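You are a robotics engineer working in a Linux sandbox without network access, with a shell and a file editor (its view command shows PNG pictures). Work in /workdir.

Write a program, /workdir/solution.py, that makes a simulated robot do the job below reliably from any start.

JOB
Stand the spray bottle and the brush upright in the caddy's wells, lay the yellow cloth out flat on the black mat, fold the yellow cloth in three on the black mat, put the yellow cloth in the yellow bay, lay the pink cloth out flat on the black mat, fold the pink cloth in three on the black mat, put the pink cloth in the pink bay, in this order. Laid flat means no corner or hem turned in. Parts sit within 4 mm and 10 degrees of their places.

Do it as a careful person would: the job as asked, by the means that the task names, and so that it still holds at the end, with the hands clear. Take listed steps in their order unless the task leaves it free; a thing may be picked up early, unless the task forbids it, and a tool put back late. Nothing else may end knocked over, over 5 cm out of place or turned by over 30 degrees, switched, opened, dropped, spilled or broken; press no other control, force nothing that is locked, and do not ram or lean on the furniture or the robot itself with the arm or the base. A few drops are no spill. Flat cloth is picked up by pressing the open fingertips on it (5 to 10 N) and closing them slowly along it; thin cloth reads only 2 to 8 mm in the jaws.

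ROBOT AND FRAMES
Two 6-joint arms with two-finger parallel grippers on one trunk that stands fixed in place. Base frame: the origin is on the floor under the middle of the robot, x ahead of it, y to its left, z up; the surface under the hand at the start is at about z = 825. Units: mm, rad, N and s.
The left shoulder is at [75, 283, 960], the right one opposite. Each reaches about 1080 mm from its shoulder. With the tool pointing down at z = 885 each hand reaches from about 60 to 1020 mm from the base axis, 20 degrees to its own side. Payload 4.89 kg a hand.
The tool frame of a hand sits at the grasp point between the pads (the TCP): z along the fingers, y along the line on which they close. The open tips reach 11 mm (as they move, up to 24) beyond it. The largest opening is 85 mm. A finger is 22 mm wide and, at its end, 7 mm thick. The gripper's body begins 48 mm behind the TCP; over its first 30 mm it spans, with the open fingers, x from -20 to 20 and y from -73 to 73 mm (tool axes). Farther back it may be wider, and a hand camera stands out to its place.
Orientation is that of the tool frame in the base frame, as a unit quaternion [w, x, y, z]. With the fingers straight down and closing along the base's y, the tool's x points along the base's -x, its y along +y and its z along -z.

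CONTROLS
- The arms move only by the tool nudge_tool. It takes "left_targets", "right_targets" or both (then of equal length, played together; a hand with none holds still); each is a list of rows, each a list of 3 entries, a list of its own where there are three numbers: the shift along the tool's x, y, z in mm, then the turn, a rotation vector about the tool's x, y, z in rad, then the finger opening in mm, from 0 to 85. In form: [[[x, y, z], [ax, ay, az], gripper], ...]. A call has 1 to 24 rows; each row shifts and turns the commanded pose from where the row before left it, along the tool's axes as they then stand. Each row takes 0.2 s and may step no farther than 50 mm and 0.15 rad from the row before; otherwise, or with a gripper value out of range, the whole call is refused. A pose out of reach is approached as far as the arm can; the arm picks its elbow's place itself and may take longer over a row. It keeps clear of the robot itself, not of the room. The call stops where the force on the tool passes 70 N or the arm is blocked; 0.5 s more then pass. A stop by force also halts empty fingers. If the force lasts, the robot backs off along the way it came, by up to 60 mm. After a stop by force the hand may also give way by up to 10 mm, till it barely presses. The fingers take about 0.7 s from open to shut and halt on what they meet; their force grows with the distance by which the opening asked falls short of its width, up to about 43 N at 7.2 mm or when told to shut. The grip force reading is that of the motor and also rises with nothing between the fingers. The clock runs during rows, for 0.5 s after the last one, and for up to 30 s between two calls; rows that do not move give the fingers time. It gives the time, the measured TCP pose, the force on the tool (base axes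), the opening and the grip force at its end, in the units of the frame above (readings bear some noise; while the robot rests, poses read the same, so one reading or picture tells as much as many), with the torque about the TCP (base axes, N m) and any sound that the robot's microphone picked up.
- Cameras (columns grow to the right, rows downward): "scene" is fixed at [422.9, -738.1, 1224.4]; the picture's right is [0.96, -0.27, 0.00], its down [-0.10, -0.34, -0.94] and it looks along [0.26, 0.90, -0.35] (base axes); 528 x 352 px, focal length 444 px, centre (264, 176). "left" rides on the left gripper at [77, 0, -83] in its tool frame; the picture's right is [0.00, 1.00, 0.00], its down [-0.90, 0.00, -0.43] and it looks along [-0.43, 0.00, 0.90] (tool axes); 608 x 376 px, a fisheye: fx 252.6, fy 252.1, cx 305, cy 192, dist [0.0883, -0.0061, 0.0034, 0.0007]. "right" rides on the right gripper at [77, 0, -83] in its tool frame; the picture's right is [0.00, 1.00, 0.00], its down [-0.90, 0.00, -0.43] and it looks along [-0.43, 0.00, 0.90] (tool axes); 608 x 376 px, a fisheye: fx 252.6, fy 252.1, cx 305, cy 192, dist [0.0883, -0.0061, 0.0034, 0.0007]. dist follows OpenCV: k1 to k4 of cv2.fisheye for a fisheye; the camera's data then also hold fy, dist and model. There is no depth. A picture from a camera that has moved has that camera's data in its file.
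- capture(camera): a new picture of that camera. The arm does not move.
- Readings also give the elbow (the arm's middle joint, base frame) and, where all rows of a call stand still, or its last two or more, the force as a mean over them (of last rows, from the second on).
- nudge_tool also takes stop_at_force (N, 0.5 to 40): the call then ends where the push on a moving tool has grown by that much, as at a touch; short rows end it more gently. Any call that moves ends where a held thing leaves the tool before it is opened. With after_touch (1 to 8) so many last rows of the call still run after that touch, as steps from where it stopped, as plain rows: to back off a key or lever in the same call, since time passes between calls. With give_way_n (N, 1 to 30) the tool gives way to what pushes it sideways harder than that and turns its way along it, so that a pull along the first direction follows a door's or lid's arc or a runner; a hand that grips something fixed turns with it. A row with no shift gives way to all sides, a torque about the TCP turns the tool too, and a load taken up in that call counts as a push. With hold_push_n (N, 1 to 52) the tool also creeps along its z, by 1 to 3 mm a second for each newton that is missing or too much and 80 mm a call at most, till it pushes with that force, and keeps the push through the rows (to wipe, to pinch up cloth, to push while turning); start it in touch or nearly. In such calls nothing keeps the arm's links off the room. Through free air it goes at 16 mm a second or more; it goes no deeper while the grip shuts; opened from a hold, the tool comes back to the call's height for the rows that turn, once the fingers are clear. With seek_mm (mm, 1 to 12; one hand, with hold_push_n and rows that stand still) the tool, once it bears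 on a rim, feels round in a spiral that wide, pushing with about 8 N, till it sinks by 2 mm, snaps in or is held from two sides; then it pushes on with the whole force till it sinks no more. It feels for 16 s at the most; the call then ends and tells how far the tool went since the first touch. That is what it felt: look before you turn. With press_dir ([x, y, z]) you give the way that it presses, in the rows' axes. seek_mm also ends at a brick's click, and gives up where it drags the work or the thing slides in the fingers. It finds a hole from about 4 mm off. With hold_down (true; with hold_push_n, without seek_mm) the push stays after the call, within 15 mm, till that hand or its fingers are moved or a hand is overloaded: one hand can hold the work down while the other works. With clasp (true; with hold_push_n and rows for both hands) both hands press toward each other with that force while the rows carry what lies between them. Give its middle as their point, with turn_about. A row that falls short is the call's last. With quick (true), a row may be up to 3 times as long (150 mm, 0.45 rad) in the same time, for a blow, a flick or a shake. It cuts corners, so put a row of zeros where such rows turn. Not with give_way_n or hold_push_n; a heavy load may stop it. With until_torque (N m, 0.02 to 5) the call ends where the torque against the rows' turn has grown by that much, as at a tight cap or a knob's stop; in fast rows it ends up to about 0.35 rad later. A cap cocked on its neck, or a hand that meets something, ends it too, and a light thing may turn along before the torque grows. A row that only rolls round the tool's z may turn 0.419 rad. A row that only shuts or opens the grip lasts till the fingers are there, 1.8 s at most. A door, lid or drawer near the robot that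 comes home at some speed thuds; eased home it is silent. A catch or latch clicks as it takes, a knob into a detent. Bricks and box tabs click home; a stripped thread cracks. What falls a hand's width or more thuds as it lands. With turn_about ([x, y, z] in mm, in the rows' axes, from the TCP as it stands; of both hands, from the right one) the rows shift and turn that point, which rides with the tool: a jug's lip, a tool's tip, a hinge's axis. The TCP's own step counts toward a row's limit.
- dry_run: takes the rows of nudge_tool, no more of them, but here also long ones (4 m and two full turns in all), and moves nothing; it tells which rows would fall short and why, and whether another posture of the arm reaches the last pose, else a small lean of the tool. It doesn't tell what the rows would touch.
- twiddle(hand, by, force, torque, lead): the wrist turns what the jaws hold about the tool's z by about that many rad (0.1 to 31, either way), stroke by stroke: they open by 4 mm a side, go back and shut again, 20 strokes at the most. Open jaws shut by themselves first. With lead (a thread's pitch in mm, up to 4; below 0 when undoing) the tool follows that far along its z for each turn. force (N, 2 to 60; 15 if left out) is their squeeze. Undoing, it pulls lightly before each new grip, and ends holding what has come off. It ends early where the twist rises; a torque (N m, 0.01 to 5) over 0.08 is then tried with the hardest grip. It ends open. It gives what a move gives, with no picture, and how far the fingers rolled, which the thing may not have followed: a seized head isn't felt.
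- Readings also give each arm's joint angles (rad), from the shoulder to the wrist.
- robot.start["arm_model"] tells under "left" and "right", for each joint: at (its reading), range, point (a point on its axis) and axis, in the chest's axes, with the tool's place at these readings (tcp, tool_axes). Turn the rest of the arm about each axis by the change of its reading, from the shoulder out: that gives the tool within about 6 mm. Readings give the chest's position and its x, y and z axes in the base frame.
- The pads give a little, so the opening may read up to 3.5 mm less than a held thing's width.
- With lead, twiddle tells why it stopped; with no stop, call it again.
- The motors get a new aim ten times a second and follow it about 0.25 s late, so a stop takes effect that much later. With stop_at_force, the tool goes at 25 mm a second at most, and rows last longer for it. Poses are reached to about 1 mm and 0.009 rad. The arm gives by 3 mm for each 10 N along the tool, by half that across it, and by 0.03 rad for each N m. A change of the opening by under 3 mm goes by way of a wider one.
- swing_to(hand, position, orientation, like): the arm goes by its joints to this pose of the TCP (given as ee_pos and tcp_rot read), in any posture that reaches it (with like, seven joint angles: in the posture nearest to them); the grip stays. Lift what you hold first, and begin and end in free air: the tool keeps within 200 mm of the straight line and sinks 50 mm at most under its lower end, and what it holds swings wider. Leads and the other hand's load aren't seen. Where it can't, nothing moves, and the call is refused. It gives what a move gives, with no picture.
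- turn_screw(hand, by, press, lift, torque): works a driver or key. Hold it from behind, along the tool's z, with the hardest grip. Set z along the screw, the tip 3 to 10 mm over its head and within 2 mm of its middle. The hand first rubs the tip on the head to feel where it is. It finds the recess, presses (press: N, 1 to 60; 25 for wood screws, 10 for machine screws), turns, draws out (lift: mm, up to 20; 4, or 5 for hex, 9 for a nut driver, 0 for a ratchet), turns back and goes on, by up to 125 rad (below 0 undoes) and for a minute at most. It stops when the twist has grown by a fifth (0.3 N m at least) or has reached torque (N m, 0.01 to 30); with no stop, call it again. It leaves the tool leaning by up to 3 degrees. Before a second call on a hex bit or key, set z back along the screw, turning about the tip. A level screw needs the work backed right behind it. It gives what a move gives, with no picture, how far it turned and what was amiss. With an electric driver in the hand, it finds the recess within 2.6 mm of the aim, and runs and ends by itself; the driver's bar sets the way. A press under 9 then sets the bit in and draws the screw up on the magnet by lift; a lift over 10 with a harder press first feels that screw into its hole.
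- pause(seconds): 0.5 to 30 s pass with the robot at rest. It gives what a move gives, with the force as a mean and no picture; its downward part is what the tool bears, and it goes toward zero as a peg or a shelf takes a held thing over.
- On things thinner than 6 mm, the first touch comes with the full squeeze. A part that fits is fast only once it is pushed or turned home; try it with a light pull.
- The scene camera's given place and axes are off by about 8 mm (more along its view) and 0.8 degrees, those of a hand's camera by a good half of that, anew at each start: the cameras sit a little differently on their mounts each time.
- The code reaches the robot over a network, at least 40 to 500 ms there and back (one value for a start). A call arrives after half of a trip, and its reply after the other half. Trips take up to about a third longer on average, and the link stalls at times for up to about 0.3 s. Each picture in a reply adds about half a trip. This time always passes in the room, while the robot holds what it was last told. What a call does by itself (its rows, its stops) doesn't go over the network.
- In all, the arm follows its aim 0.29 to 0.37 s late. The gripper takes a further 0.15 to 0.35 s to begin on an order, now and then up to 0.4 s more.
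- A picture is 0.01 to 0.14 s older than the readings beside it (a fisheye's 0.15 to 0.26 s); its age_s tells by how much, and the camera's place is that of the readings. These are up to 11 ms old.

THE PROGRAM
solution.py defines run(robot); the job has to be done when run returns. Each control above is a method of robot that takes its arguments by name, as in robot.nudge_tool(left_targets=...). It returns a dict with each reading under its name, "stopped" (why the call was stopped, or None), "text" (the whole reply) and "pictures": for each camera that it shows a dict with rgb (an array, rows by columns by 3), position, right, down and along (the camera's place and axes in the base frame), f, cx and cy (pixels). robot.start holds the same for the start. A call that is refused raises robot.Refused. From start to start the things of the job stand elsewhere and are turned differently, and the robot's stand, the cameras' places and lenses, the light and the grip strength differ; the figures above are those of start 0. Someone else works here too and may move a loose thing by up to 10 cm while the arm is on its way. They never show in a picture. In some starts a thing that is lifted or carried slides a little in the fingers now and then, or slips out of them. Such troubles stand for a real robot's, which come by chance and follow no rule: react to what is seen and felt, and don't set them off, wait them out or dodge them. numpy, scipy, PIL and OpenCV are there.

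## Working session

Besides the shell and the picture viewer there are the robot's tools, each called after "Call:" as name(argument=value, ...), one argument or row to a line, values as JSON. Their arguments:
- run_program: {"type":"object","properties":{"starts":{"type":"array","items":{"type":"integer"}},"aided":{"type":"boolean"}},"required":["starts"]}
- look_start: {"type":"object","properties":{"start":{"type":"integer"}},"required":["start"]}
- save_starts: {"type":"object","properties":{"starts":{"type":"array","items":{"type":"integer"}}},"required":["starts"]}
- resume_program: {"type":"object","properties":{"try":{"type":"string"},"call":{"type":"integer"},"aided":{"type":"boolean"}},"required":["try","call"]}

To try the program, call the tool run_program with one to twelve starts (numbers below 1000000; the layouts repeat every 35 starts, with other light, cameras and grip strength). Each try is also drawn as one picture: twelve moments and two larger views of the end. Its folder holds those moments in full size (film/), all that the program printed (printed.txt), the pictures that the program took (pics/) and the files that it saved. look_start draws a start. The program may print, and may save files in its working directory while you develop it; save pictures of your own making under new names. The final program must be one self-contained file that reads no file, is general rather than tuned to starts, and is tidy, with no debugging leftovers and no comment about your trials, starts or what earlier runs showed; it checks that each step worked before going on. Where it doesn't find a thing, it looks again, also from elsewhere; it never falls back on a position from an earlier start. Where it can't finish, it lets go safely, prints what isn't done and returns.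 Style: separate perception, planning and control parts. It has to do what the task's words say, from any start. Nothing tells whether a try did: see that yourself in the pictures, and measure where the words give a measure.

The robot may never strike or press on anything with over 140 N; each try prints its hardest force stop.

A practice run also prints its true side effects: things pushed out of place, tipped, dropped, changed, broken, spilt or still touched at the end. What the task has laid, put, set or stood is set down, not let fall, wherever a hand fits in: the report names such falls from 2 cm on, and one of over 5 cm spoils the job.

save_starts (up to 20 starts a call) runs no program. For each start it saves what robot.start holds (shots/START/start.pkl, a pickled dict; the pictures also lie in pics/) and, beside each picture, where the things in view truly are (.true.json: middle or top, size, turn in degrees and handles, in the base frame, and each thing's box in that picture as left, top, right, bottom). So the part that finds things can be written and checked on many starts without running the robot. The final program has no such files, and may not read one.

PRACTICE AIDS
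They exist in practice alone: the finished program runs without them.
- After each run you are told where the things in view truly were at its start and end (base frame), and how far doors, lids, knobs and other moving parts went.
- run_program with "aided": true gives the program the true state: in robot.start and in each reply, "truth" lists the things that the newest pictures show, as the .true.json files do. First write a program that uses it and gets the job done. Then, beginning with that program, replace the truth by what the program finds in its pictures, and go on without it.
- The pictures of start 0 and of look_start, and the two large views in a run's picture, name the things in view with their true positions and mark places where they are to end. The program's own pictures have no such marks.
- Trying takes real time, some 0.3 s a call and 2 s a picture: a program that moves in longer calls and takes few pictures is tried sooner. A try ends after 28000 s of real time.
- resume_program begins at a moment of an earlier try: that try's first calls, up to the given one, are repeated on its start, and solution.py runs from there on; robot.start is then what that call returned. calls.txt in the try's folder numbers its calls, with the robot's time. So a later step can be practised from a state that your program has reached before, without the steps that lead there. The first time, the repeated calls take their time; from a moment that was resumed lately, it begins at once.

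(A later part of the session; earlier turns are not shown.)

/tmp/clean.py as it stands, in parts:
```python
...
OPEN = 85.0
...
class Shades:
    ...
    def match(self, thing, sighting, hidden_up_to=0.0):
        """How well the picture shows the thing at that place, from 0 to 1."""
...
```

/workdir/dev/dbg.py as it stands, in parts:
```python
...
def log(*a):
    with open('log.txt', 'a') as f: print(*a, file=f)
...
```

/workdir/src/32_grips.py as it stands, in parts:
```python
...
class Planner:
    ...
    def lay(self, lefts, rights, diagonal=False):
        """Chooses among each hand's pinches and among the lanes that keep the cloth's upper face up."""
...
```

View /tmp/a.png

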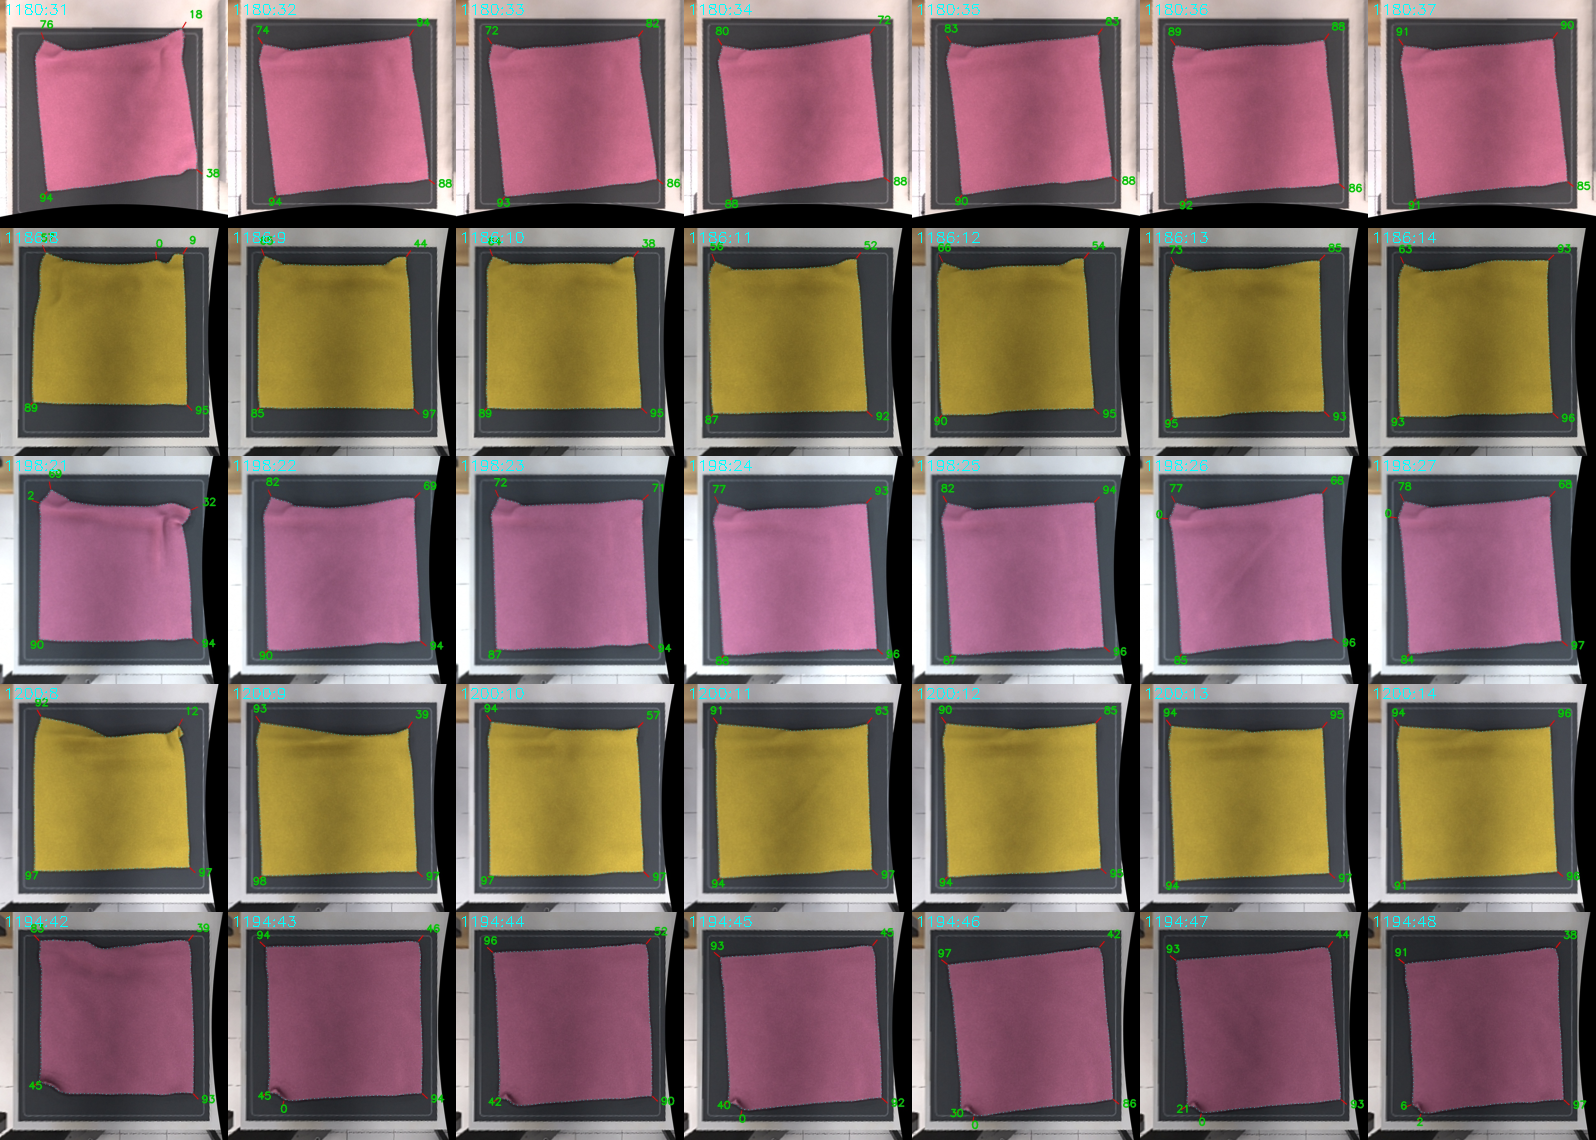

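```bash
cd /workdir && ls old dev; for f in old/src*/43_cloth_hands.py; do echo $f; grep -A9 "def undo_pinch" $f | grep -E "for d, z|stroke|_at\(" | cut -c1-170; grep -E "stages \+=|end - 45|end, 16" $f | cut -c1-150; done; grep -n "undo_pinch\|landing\|LAND" dev/e*.py | cut -c1-200 | head -20
```

```text
dev:
a.png
acts.py
after.py
b.png
b.sh
bay_019.pkl
baydata.py
bayratio.py
bays.py
build.sh
cam.py
corners.py
dbg.py
e0.py
e1.py
e10.py
e11.py
e12.py
e13.py
e14.py
e15.py
e16.py
e17.py
e2.py
e3.py
e4.py
e5.py
e6.py
e7.py
e8.py
e9.py
ears.py
ed.py
fake.py
lanes.py
lg.sh
lib0.py
lib1.py
load.py
logs.sh
m_left0.png
m_left1.png
m_left2.png
m_right0.png
m_right1.png
m_right2.png
m_scene0.png
m_scene1.png
m_scene2.png
mont.py
pick.py
pinchstat.py
scoops.py
seq.py
sheet.py
short.sh
smooth.py
sn.py
snaps.py
strip.py
summ.py
summ.txt
summ2.py
t1.py
t2.py
t3.py
t4.py
t5.py
t6.py
top_01.jpg
top_a.png
top_b.png
top_c.png
tops.py
v.png
x1.py
x2.py
x3.py
x4.py
x5.py

old:
src1
src10
src2
src3
src4
src5
src6
src7
src8
src9
old/src10/43_cloth_hands.py
        self.hands.move({h: [self._at(h, floor + z, d * g.inward) for d, z in ((0.0, 11.0), (8.0, 3.0))]
        self.stroke({h: -8.0 * g.inward for h, g in grips.items()})
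        stages += [stage(span, end - 45, 45.0, across), stage(span, end, 16.0, across)]
old/src3/43_cloth_hands.py
        self.hands.move({h: [self._at(h, floor + z, d * g.inward) for d, z in ((0.0, 11.0), (8.0, 3.0))]
        self.stroke({h: -8.0 * g.inward for h, g in grips.items()})
        stages += [{h: Pose(world(middle + SIDE[h] * span / 2 * across - short * lane.drag, height)) for h in HANDS}
old/src4/43_cloth_hands.py
        self.hands.move({h: [self._at(h, floor + z, d * g.inward) for d, z in ((0.0, 11.0), (8.0, 3.0))]
        self.stroke({h: -8.0 * g.inward for h, g in grips.items()})
        stages += [stage(span, end - 45, 45.0, across), stage(span, end, 16.0, across)]
old/src5/43_cloth_hands.py
        self.hands.move({h: [self._at(h, floor + z, d * g.inward) for d, z in ((0.0, 11.0), (8.0, 3.0))]
        self.stroke({h: -8.0 * g.inward for h, g in grips.items()})
        stages += [stage(span, end - 45, 45.0, across), stage(span, end, 16.0, across)]
old/src6/43_cloth_hands.py
        self.hands.move({h: [self._at(h, floor + z, d * g.inward) for d, z in ((0.0, 11.0), (8.0, 3.0))]
        self.stroke({h: -8.0 * g.inward for h, g in grips.items()})
        stages += [stage(span, end - 45, 45.0, across), stage(span, end, 16.0, across)]
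old/src7/43_cloth_hands.py
        self.hands.move({h: [self._at(h, floor + z, d * g.inward) for d, z in ((0.0, 11.0), (8.0, 3.0))]
        self.stroke({h: -8.0 * g.inward for h, g in grips.items()})
        stages += [stage(span, end - 45, 45.0, across), stage(span, end, 16.0, across)]
old/src8/43_cloth_hands.py
        self.hands.move({h: [self._at(h, floor + z, d * g.inward) for d, z in ((0.0, 11.0), (8.0, 3.0))]
        self.stroke({h: -8.0 * g.inward for h, g in grips.items()})
        stages += [stage(span, end - 45, 45.0, across), stage(span, end, 16.0, across)]
old/src9/43_cloth_hands.py
        self.hands.move({h: [self._at(h, floor + z, d * g.inward) for d, z in ((0.0, 11.0), (8.0, 3.0))]
        self.stroke({h: -8.0 * g.inward for h, g in grips.items()})
        stages += [stage(span, end - 45, 45.0, across), stage(span, end, 16.0, across)]
dev/e13.py:34:                J.work.undo_pinch(list(J.work.held), 4.0, 2.0); box = Box(J.survey()); DEBUG_folded(J, 'UNDONE', box)
dev/e9.py:98:        C.undo_pinch([LEFT]); H.move({LEFT: Pose(H.aim[LEFT].p + 40 * UP + C.along(30 * V - 110 * U))})
```

```bash
cd /workdir && cat > dev/tucks.py <<'E'
"""First box after each two-handed lay: how short the cloth is along the drag, and what followed."""
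import glob,re,sys,numpy as np
rows=[]
for d in sorted(sum((glob.glob('runs/%s_*'%r) for r in sys.argv[1:]),[])):
    L=open(d+'/log.txt').read().split('\n'); lay=None; n=0; w=None
    for i,l in enumerate(L):
        if l.startswith('view'): n=int(l.split()[1])
        m=re.match(r'(HEM|SECOND|OPEN).*\[ *(-?\d)\. +(-?\d)\.\]( [PQ][PQ])?',l)
        if m: lay=(m[1],int(m[2]),int(m[3]),m[4] or ' PP')
        m=re.match(r' taut (\d+) t \S+ l w(\S+) r w(\S+)',l)
        if m: w=(int(m[1]),float(m[2]),float(m[3]))
        if l.startswith(('ONE','DIAG')): lay=None
        m=re.match(r'BOX \[(.*?)\] \[(.*?)\] (\S+) \[(.*?)\] \[(.*?)\] (\S+) cr (\d+) A (\S+)',l)
        if m and lay:
            size=list(map(float,m[2].split())); k=0 if lay[1] else 1; c=list(map(float,m[1].split()))
            rest=[]
            for x in L[i+1:]:
                if x[:3] in('FLA','HEM','ONE','FAI'): end=x[:3]; break
                mm=re.match(r'BOX \[(.*?)\] \[(.*?)\]',x)
                if mm: rest.append(float(mm[2].split()[k]))
            rows.append((d[5:8]+d[-4:]+':%d'%n,lay,w,size[k],c[k]*(lay[1]+lay[2]),rest,end)); lay=None
for r in sorted(rows,key=lambda r:r[3]): print(r[0],r[1][0][0],r[1][1:3],r[1][3],r[2],'len %.0f off %.0f'%r[3:5],' '.join('%.0f'%x for x in r[5]),r[6])
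print(len(rows))
E
python3 dev/tucks.py 022 023 | awk '{$1=$1};1' | cut -c1-110
```

```text
0231198:21 S (0, 1) PP (198, 2.3, 1.5) len 219 off -5 230 232 232 233 230 HEM
0231192:9 S (1, 0) PP (207, 2.7, 2.9) len 220 off -7 219 230 218 HEM
0221180:31 S (0, 1) PP (196, 2.6, 1.6) len 221 off 14 230 234 231 232 234 HEM
0221190:17 S (0, 1) PP (205, 2.5, 2.2) len 225 off -5 234 221 ONE
0221182:23 S (0, 1) PP (201, 2.5, 2.0) len 226 off -2 242 246 247 FLA
0221183:19 S (0, 1) PP (200, 3.0, 1.5) len 226 off 17 224 237 231 238 245 HEM
0221186:8 S (0, 1) PP (192, 2.8, 2.6) len 229 off 14 231 234 233 234 237 HEM
0231198:48 H (1, 0) PP (200, 2.5, 2.8) len 230 off -1 244 FLA
0231193:48 H (0, 1) PP (198, 2.2, 2.7) len 232 off 3 242 240 245 FLA
0231200:15 H (0, -1) PP (207, 2.3, 2.0) len 232 off 6 238 244 243 245 243 FLA
0231195:32 S (1, 0) PP (206, 3.0, 2.7) len 233 off -4 236 232 232 HEM
0231200:8 S (0, 1) PP (204, 2.8, 2.6) len 233 off 1 232 239 236 236 238 HEM
0221183:34 H (0, 1) PP (209, 1.6, 1.9) len 234 off -9 234 233 HEM
0231199:52 H (0, -1) PP (208, 2.4, 1.4) len 234 off -3 240 239 239 239 244 HEM
0231191:18 H (0, -1) PP (205, 1.9, 2.0) len 235 off -6 240 240 240 246 246 FLA
0221180:38 H (0, -1) PP (205, 2.4, 2.4) len 236 off -7 241 244 240 242 247 FLA
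0221190:45 O (0, -1) PP (207, 1.5, 2.4) len 236 off 30 247 248 FLA
0221181:8 S (0, 1) PP (199, 2.4, 2.6) len 237 off 2 238 238 243 FLA
0221183:37 H (0, -1) PP (197, 1.9, 2.1) len 237 off 1 247 FLA
0231196:9 H (0, -1) PP (207, 2.6, 2.0) len 237 off -0 238 248 246 FLA
0231199:59 H (1, 0) PP (201, 2.3, 2.4) len 237 off 5 242 245 243 244 237 HEM
0231198:42 S (1, 0) QP (137, 2.0, 2.6) len 238 off 2 231 HEM
0231199:9 S (1, 0) PP (195, 2.6, 2.1) len 238 off 16 243 246 FLA
0221185:10 S (0, 1) PP (204, 2.8, 2.5) len 239 off 1 243 FLA
0231195:13 H (0, -1) PP (208, 2.3, 2.3) len 239 off 3 246 248 FLA
0221179:27 H (1, 0) QP (187, 1.5, 2.2) len 240 off 5 245 FLA
0221187:36 O (0, -1) PP (209, 2.0, 2.7) len 240 off -15 238 246 245 246 246 FLA
0231191:46 O (0, -1) PP (208, 3.0, 2.3) len 240 off 8 244 243 247 FLA
0231195:20 H (0, -1) PP (202, 1.8, 1.9) len 240 off -5 240 246 243 245 248 FLA
0221185:19 H (1, 0) PP (208, 2.7, 2.4) len 241 off 4 244 246 FLA
0231193:35 S (0, 1) PP (208, 2.9, 2.8) len 241 off 7 236 245 247 FLA
0231198:8 S (1, 0) PP (196, 2.9, 2.5) len 241 off 9 245 244 246 FLA
0231198:28 H (0, -1) PP (206, 1.4, 2.7) len 241 off -4 241 246 245 FLA
0221179:23 O (0, -1) PP (209, 2.8, 2.5) len 242 off 8 242 FLA
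0221183:57 S (0, 1) PP (178, 2.2, 1.3) len 242 off 7 235 244 243 239 243 ONE
0221190:8 S (0, 1) PP (196, 2.4, 2.8) len 242 off 5 245 245 FLA
0231201:8 S (0, 1) PP (194, 3.0, 2.5) len 242 off 14 244 FLA
0221181:19 H (1, 0) PP (207, 3.0, 2.1) len 243 off 15 246 FLA
0221183:9 S (1, 0) PP (188, 2.3, 2.4) len 243 off 15 246 247 FLA
0221184:9 H (0, -1) PP (210, 2.0, 1.5) len 243 off -3 FLA
0221188:8 S (1, 0) PP (193, 2.4, 1.4) len 243 off 5 240 238 245 FLA
0231191:38 S (0, 1) PP (208, 2.1, 2.1) len 243 off -4 239 245 246 FLA
0231192:13 H (0, 1) PP (184, 1.7, 2.1) len 243 off -12 245 243 238 244 243 HEM
0231199:45 H (0, -1) PP (202, 2.3, 1.5) len 243 off -8 238 234 237 237 242 HEM
0231201:20 H (0, -1) PP (207, 2.0, 1.9) len 243 off -8 247 247 FLA
0221180:22 S (1, 0) PP (186, 1.6, 2.9) len 244 off -2 245 FLA
0221181:14 H (0, -1) PP (208, 2.4, 2.1) len 244 off -12 247 246 247 247 HEM
0221181:28 S (0, 1) PP (197, 3.1, 2.7) len 244 off 5 248 FLA
0221182:14 S (1, 0) PP (198, 3.1, 2.0) len 244 off 4 245 FLA
0221183:26 H (1, 0) PP (210, 1.8, 1.8) len 244 off 7 228 229 244 245 241 HEM
0221189:24 H (0, -1) PP (206, 2.5, 1.9) len 244 off -3 245 FLA
0231191:56 S (0, 1) PP (193, 2.9, 1.7) len 244 off 4 247 247 FLA
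0231194:28 H (0, -1) PP (207, 2.8, 2.9) len 244 off 5 247 247 237 245 246 FLA
0231197:34 S (1, 0) QP (166, 2.9, 2.7) len 244 off 19 245 239 244 FLA
0221179:19 H (0, -1) PP (209, 2.3, 1.4) len 245 off -11 247 FLA
0221180:46 O (0, -1) PP (209, 2.8, 2.7) len 245 off -3 239 245 247 FLA
0231192:29 S (1, 0) PP (186, 1.7, 1.8) len 245 off -6 244 237 ONE
0231194:53 S (0, 1) PP (192, 2.2, 1.9) len 245 off 18 240 239 239 239 ONE
0231195:40 S (1, 0) PP (189, 2.0, 1.8) len 245 off -10 243 245 239 241 249 FLA
0231196:28 H (0, -1) PP (196, 2.8, 2.4) len 245 off 13 240 240 246 245 244 FLA
0231198:44 H (0, 1) PP (205, 2.1, 2.4) len 245 off 1 248 FLA
0231199:36 H (0, -1) PP (208, 2.9, 2.6) len 245 off 16 FLA
0231200:44 S (0, 1) PP (191, 2.6, 1.9) len 245 off 0 246 246 247 FLA
0231202:8 S (0, 1) PP (199, 2.9, 2.7) len 245 off 8 247 FLA
0231202:16 S (1, 0) PP (209, 2.8, 2.1) len 245 off 28 247 247 248 FLA
0221179:9 H (1, 0) PP (207, 2.0, 1.7) len 246 off 2 246 FLA
0221184:16 S (0, 1) PP (198, 2.8, 2.2) len 246 off 3 247 FLA
0231193:10 H (1, 0) PP (208, 1.5, 2.9) len 246 off 18 247 247 FLA
0231193:25 S (0, 1) PP (198, 2.6, 2.1) len 246 off 6 247 246 248 FLA
0231194:19 S (1, 0) PP (196, 2.1, 2.4) len 246 off 7 237 238 241 237 HEM
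0231194:62 S (0, 1) PP (188, 2.2, 2.5) len 246 off 9 ONE
0231197:14 H (0, -1) PP (200, 3.0, 2.3) len 246 off 10 246 FLA
0231199:29 H (1, 0) PP (209, 2.9, 1.6) len 246 off -0 238 239 239 236 237 HEM
0231200:29 H (0, 1) PP (209, 1.6, 2.9) len 246 off -3 246 248 FLA
0221186:15 H (1, 0) PP (208, 3.0, 1.7) len 247 off 18 248 FLA
0221190:39 S (0, 1) PP (192, 1.4, 1.4) len 247 off -2 247 238 244 FLA
0231194:9 S (0, 1) PP (209, 2.7, 2.0) len 247 off -4 248 247 FLA
0231194:42 S (0, 1) PP (204, 2.8, 3.0) len 247 off 13 246 246 246 247 247 ONE
0231197:9 H (1, 0) PP (207, 2.7, 2.6) len 247 off 2 241 245 226 HEM
0221184:20 O (0, -1) PP (202, 2.7, 2.3) len 248 off 13 FLA
0221185:31 S (0, 1) PP (192, 2.3, 2.3) len 248 off 7 247 248 FLA
0221187:19 S (1, 0) PP (192, 2.8, 2.4) len 248 off 10 240 246 246 FLA
0221187:31 H (0, -1) PP (205, 2.6, 2.6) len 248 off 0 247 247 FLA
0231196:40 S (0, 1) PP (206, 3.0, 2.3) len 248 off 7 FLA
84
```

```bash
cd /workdir && wc -l src/* && cat src/52_cloth_job.py
```

```text
   114 src/10_geometry.py
   169 src/20_camera.py
   268 src/21_cloth.py
   238 src/22_things.py
   112 src/30_arms.py
   128 src/31_holds.py
   244 src/32_grips.py
   113 src/40_control.py
    75 src/41_bench.py
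   103 src/42_thing_hand.py
   278 src/43_cloth_hands.py
    68 src/50_scene.py
   168 src/51_things_job.py
   335 src/52_cloth_job.py
    41 src/60_run.py
  2454 total


# ----------------------------------------------------------------------------
# The job: one cloth from its heap to its bay
# ----------------------------------------------------------------------------

MOST_LAYS, MOST_HEMS, MOST_SPREADS, MOST_STROKES, MOST_ROUNDS = 18, 2, 5, 6, 4
SMALL_TUCK = 10.0               # a turned corner that casts no shadow is taken to lie beneath if it is no deeper
SEARCH_PLACES = ((0.0, 290.0), (200.0, 310.0), (0.0, 0.0), (100.0, 400.0))
HEM_OPENING, HEM_INSET, HEM_MARGIN = 32.0, 16.0, 18.0
FIRST_FLAP, STRIP_WIDTH = 78.0, 86.0
SCOOP_OPENING, SCOOP_GAP, THREE_LAYERS = 39.0, 4.0, 2.3
SCOOP_PUSH = np.array([10.0, -1.0])                     # how the closing fingers shift the strip
SCOOPS = ((3.2, 28.0), (4.2, 40.0), (3.6, 20.0))        # the strip's thickness, and the fingers' distance from its ends
MOST_TRAILING, BAY_FLOOR, SLIP = 42.0, CADDY_FLOOR - MAT_THICKNESS, 3.5


class ClothJob:
    def __init__(self, scene, colour):
        self.scene, self.hands, self.mat, self.colour = scene, scene.hands, scene.mat, colour
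        self.planner = Planner(scene.mat, scene.obstacles)
        self.work = ClothHands(scene.hands, self.planner)
        self.rng, self.last_seen, self.best_side = np.random.default_rng(VAR), None, np.zeros(2)
        self.empty_bay, self.put, self.snagged, self.flaw = None, False, False, None

    # Looking

    def _on_table(self, u, v):
        """Where cloth can lie outside the caddy, whose floors have the cloths' colours."""
        local = self.planner.obstacles.caddy.local(self.mat.world(np.stack([u, v], -1)))
        return (u > -175) & (np.abs(local[..., :2]) > CADDY_SIZE / 2 + 1).any(-1)

    def _look(self, centre, looks):
        """The cloth's outline in a picture from above a place."""
        hand = RIGHT if centre[1] < 170 else LEFT
        centre = np.asarray(centre, float)
        goals = {hand: self.planner.view(hand, centre, looks if hand == RIGHT else (U,), self.hands.aim[hand].yaw)}
        if OTHER[hand] not in self.work.held:
            goals[OTHER[hand]] = self.work.parked(OTHER[hand])
        self.work.travel(goals)
        outline = find_cloth(self.hands.look(hand), self.mat, self.colour, self._on_table, centre)
        if outline: log('view', _n[0], 'area %.0f' % outline.area, 'hid %d' % outline.hidden.sum(), [(int(k.at[0]), int(k.at[1]), int(100 * k.trust)) for k in outline.corners if k.trust > 0.1])
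        return outline

    def _search(self):
        for place in ([] if self.last_seen is None else [self.last_seen]) + list(SEARCH_PLACES):
            outline = self._look(place, (U, -U) if 80 < place[1] else (U, V, -U, -V))
            if outline is None:
                continue
            if outline.hidden.sum() > 10 or norm(outline.centre - place) > 110:
                long_way = np.argmax(np.ptp(outline.points, axis=0))
                outline = self._look(outline.centre, ((V, -V), (U, -U))[long_way]) or outline
            self.last_seen = outline.centre
            return outline
        return None

    def survey(self):
        """The cloth's whole outline, looked for where it was last, then all over the table and in the caddy."""
        outline = self._search() or (self._fetch_from_caddy() and self._search())
        if not outline:
            raise Failed(f"the {self.colour} cloth was not found")
        return outline

    def _bay(self):
        caddy = self.scene.obstacles.caddy
        return Frame(caddy.world(BAYS[self.colour]), caddy.yaw)

    def _bay_picture(self):
        view = self.scene.measure_caddy(BAYS[self.colour] + 52 * U)
        DEBUG_bay(self, view)
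        return BayPicture(view, self._bay())

    # Laying out

    def lay_flat(self):
        """Lays the cloth out, again and again, till it is seen to lie flat; gives its box.

        A small tuck that outlasts several lays is left in, and noted as a flaw.
        """
        vain, hems, spreads = 0, 0, 0
        for _ in range(MOST_LAYS):
            self.scene.mind_time()
            box = Box(self.survey())
            if box.spread():
                vain, hems, spreads = 0, 0, spreads + 1
                box = self._smooth(box, spreads >= MOST_SPREADS)
                self.best_side = -box.roughest_side()
            if box.flat() or (spreads >= MOST_SPREADS and box.nearly_flat()):
                self.flaw = None if box.flat() else "a corner or hem stayed turned in when it was laid out"
                return box
            lay = hems < MOST_HEMS and self.planner.hem(box.outline, self.best_side, self.rng)
            self._lay_anew(box.outline, lay, vain > 0)
            vain, hems, self.best_side = vain + 1, hems + 1 if lay else 0, np.zeros(2)
        raise Failed(f"the {self.colour} cloth would not lie flat")

    def _lay_anew(self, outline, lay, bold):
        """Lays the cloth out by both ends of a hem: those of a given lay, or else ends that are found one by one.

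        If bold, a blunt end will do as the second.
        """
        work = self.work
        if lay:
            log('HEM', [(p.at.round(), round(p.trust, 2)) for p in lay.pinches.values()], lay.lane.drag, kinds(lay))
            self._take(lay.pinches)
        else:
            pinch = self.planner.single(outline, self.rng)
            if pinch is None:
                raise Failed(f"the {self.colour} cloth lies out of reach")
            log('ONE', pinch.at.round(), round(pinch.trust, 2), np.degrees(norm(pinch.lean)).round())
            work.travel({RIGHT: work.parked(RIGHT)})
            self._take({LEFT: pinch})
        for offset in deg([0, 50, -50]):
            if list(work.held) != [LEFT]:
                break
            work.travel({RIGHT: work.parked(RIGHT)})
            self.last_seen = np.array([0.0, 130.0])
            if not work.trail_out(self.planner.trail_turn(work.grip(LEFT), offset)[0]) or work.held[LEFT].trust < 0.45:
                break
            lay = self._take_second((0.0, 0.0), (V,), True, SURE)
            if lay and lay.lane is DIAGONAL_LANE:
                work.lay_out(lay)
                work.let_go([h for h in work.held if h == RIGHT])
                lay = LEFT in work.held and self._take_second((60.0, 0.0), (U, V), False, 0.0 if bold or offset else SURE)
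        if len(work.held) == 2:
            work.lay_out(lay)
            self.last_seen = np.zeros(2)
        work.set_down()

    def _take(self, pinches):
        """Pinches corners; a hand that comes up empty looks again and tries once more."""
        if self.work.pinch(pinches):
            return
        for hand in [h for h in pinches if h not in self.work.held]:
            old = pinches[hand]
            self.hands.move({hand: self.planner.pose(old, 70.0)._replace(grip=OPEN)})
            outline = find_cloth(self.hands.look(hand), self.mat, self.colour, self._on_table, old.at, 110)
            near = [c for c in (outline.corners if outline else []) if norm(c.at - old.at) < 50]
            corner = max(near, key=lambda c: c.trust, default=None)
            options = self.planner.corner_pinches(hand, corner, len(pinches) == 1) if corner else []
            options = [p for p in options if abs(p.yaw - old.yaw) < 0.5]
            log('RETRY', hand, corner and round(corner.trust, 2), len(options))
            if options:
                self.work.pinch({hand: old._replace(at=options[0].at + 3 * old.inward)})

    def _take_second(self, place, looks, may_be_opposite, least_trust):
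        """Takes another corner with the right hand while the left holds one; gives the lay for the two."""
        outline = self._look(place, looks)
        lay = outline and self.planner.second(outline, self.work.grip(LEFT), may_be_opposite, least_trust)
        if lay:
            log('DIAG' if lay.lane is DIAGONAL_LANE else 'SECOND', lay.pinches[RIGHT].at.round(), round(lay.pinches[RIGHT].trust, 2), 'd', round(norm(lay.pinches[RIGHT].at - lay.pinches[LEFT].at)), lay.lane.drag, kinds(lay), np.degrees(norm(lay.pinches[LEFT].lean)).round())
            self.hands.move({LEFT: Pose(lean=lay.pinches[LEFT].lean)})
            self._take({RIGHT: lay.pinches[RIGHT]})
        return lay if RIGHT in self.work.held else None

    def _smooth(self, box, last):
        """Rolls out the turned corners of a spread cloth and draws it square on the mat; gives its box after that.

        The last time, it goes on round a corner that stays turned in.
        """
        rolled = []
        for stroke in range(MOST_STROKES):
            DEBUG_box(self, box)
            blunt = [] if box.outline.hidden.any() else box.blunt_corners()
            tries = {s: 3 if box.creased_at(s) else 1 if box.missing(s) > SMALL_TUCK else 0 if last else 2 for s in blunt}
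            hopeful = [s for s in blunt if rolled.count(s) < tries[s]]
            stuck = blunt and not hopeful and (not last or box.nearly_flat())
            if box.flat() or not box.spread() or len(blunt) > 2 or stuck:
                break
            if hopeful and (stroke or box.outline.area > 0.93 * CLOTH_SIDE ** 2):
                signs = min(hopeful, key=rolled.count)
                self._unroll(box, signs, signs in rolled)
                rolled.append(signs)
            else:
                moves = (stroke % 2 and stretching_moves(box)) or smoothing_moves(box)
                log('SLIDE', [(h[0], at.round(), d.round()) for h, (at, d) in moves.items()])
                self.work.slide(moves)
            self.last_seen = np.zeros(2)
            box = Box(self.survey())
        return box

    def _unroll(self, box, signs, again):
        """Strokes a turned corner out; a flap on top that stayed is combed out against a finger that pins the cloth."""
        on_top, inward = box.creased_at(signs) or box.missing(signs) > SMALL_TUCK, box.inward(signs)
        behind = Corner(box.corner(signs) + (2 * max(box.missing(signs), 10) + 8) * inward, -inward, 0.0)
        pins = self.planner.pinches(RIGHT, behind, 0.0, COMB_OPENING) if on_top and again else []
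        log('COMB' if pins else 'UNROLL', signs, on_top)
        if pins:
            self.work.travel({LEFT: self.work.parked(LEFT)})
            self.work.comb({RIGHT: pins[0]}, 0.0)
        else:
            self.work.slide(unrolling_moves(box, signs, on_top))

    # Folding

    def fold_in_three(self, box):
        """Folds both sides of the flat cloth over its middle; gives the strip's box, None if a fold went wrong."""
        work = self.work
        for side, floor, width in ((-1, 2.0, CLOTH_SIDE - FIRST_FLAP), (1, 4.0, STRIP_WIDTH)):
            across = -side * box.axes[0]
            rims = {h: Corner(box.hem_point(0, side, SIDE[h] * (box.size[1] / 2 - HEM_MARGIN)), across, 1.0) for h in HANDS}
            pinches = self.planner.pair(rims, HEM_INSET, HEM_OPENING)
            if pinches and not work.pinch(pinches):
                work.pinch({h: p._replace(at=p.at + 6 * across) for h, p in pinches.items() if h not in work.held})
            if len(work.held) < 2:
                work.undo_pinch(list(work.held))
                return None
            places = work.turn_over(box.point((side * (width - box.size[0] / 2), 0)), across, floor)
            self.last_seen = box.point((-side * (box.size[0] - width) / 2, 0))
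            self.best_side = across
            work.comb({h: pinch._replace(at=places[h] - 16 * across) for h, pinch in pinches.items()}, floor)
            box = Box(self.survey())
            DEBUG_folded(self, 'FOLDED', box)
            if not box.folded_to(width) or DEBUG_force(self, 'fold%d' % side):
                self._open_strip(box)
                return None
        return box

    def _open_strip(self, box):
        """Takes a badly folded strip by its top flap and lays it out again."""
        lay = box.size[0] < CLOTH_SIDE / 2 and self.planner.top_flap(box)
        log('OPEN', lay and lay.lane.drag)
        if lay and self.work.pinch(lay.pinches, floor=4.0):
            self.work.lay_out(lay)
            self.last_seen, self.best_side = np.zeros(2), -lay.lane.drag
        self.work.set_down()

    # Putting away

    def _scoop(self, box, thickness, margin):
        """Takes the strip's near edge with all its layers: the outer fingers start on the mat beside it."""
        a, b = box.axes
        pinches = {}
        for hand in HANDS:
            rim = Corner(box.hem_point(0, -1, SIDE[hand] * (box.size[1] / 2 - margin)), a, 1.0)
            options = self.planner.pinches(hand, rim, SCOOP_OPENING / 2 - SCOOP_GAP + 14 * DEBUG_force(self, 'flap ' + hand), SCOOP_OPENING)
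            if not options:
                return False
            pinches[hand] = min(options, key=lambda p: SIDE[hand] * direction(p.yaw - self.mat.yaw) @ b)
        log('STRIP')
        return self.work.pinch(pinches, thickness)

    def _hang_strip(self, box, bay):
        """Scoops the strip up till it hangs folded from both hands; gives their places on it, None if it came undone."""
        work = self.work
        for scoop in SCOOPS:
            last = scoop is SCOOPS[-1]
            if self._scoop(box, *scoop) and (min(map(self.hands.width, HANDS)) > THREE_LAYERS or last or DEBUG_force(self, 'weak')):
                places = {h: (work.where(h)[:2] - box.centre) @ box.axes.T - SIDE[h] * V - SCOOP_PUSH for h in HANDS}
                if work.hoist_strip(bay, places, bay.yaw - self.mat.yaw - box.angle) and self._trailing() < MOST_TRAILING * (1 + last):
                    return places
                log('LAYBACK')
                work.lay_back()
            work.undo_pinch(list(work.held), 4.0, 2.0)
            self.last_seen = box.centre
            box = Box(self.survey())
            DEBUG_folded(self, 'AGAIN', box)
            if not box.folded_to(STRIP_WIDTH):
                break
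        self._open_strip(box)
        return None

    def _trailing(self):
        """How far a flap of the lifted strip trails on the mat."""
        reach = [trailing(self.hands.look(h), self.mat, self.colour, HANGING_PLACE) for h in HANDS]
        log('HANG', np.round(reach), DEBUG_true(self, self.mat))
        return max(reach)

    def _centred(self, *tolerances):
        """Slides the strip to the middle of its bay, once for each tolerance that it is out of.

        False if it isn't seen to lie in the bay.
        """
        for allowed in (*tolerances, None):
            picture, bay = self._bay_picture(), self._bay()
            strip = picture.strip(self.empty_bay)
            within = strip is not None and picture.over_walls(self.colour) <= 15
            log('INBAY', strip and (strip.centre.round(1), round(np.degrees(strip.angle), 1)), within, DEBUG_true(self, bay))
            if strip is None or allowed is None or (within and norm(strip.centre) < allowed and abs(strip.angle) < deg(7)):
                self.snagged = self.snagged and strip is None
                return within
            log('NUDGE')
            self.snagged = not self.work.shift_strip(Frame(bay.world(strip.centre), bay.yaw + strip.angle),
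                                                     Frame(bay.world(-SLIP * unit(strip.centre)), bay.yaw))

    def _fetch_from_caddy(self):
        """Takes the cloth back to the mat from wherever it lies in or on the caddy. False if none was got."""
        places = self._bay_picture().likely_cloth(self.empty_bay, self.colour)
        inside = (np.abs(self._bay().local(places)[:, :2]) < BAY_SIZE / 2).all(1)
        tried = []
        for at in self.mat.local(np.r_[places[inside], places[~inside]])[:, :2]:
            if len(tried) < 4 and all(norm(at - other) > 50 for other in tried):
                options = [p for way in (V, U) for p in self.planner.pinches(RIGHT, Corner(at, way, 0.0), 0.0, 40.0)]
                if options:
                    tried.append(at)
                    log('FETCH', at.round())
                    if self.work.pinch({RIGHT: options[0]}, floor=BAY_FLOOR + 4.0):
                        self.work.bring_back()
                        self.last_seen, self.best_side = np.zeros(2), np.zeros(2)
                        return True
        return False

    def put_away(self, box):
        """Carries the strip to its bay. True if it is seen to lie there; if not, it is taken back to the mat."""
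        work = self.work
        self.empty_bay, bay = self._bay_picture(), self._bay()
        places = self._hang_strip(box, bay)
        if places is None:
            return False
        if not work.carry_strip(bay, places):
            work.bring_back()
            return False
        work.bed_strip(bay, places)
        if self._centred(4.0, 6.5):
            return True
        if not self.snagged:
            self._fetch_from_caddy()
        return False

    def do(self):
        """Lays the cloth out, folds it and puts it away, unless it is seen to lie in its bay as it was put."""
        self.work.held.clear()
        if self.put and self._centred(7.0):
            return self.flaw
        self.put, self.empty_bay = False, self.empty_bay or self._bay_picture()
        log('CLOTH', self.colour)
        for _ in range(MOST_ROUNDS):
            if self.snagged:
                raise Failed(f"the {self.colour} cloth has caught on a finger")
            box = self.lay_flat(); say(self.hands, 'FLAT %s' % self.flaw)
            box = self.fold_in_three(box)
            self.put = bool(box) and self.put_away(box)
            if self.put:
                say(self.hands, 'DONE ' + self.colour)
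                return self.flaw
        raise Failed(f"the {self.colour} cloth could not be folded and put in its bay")
```

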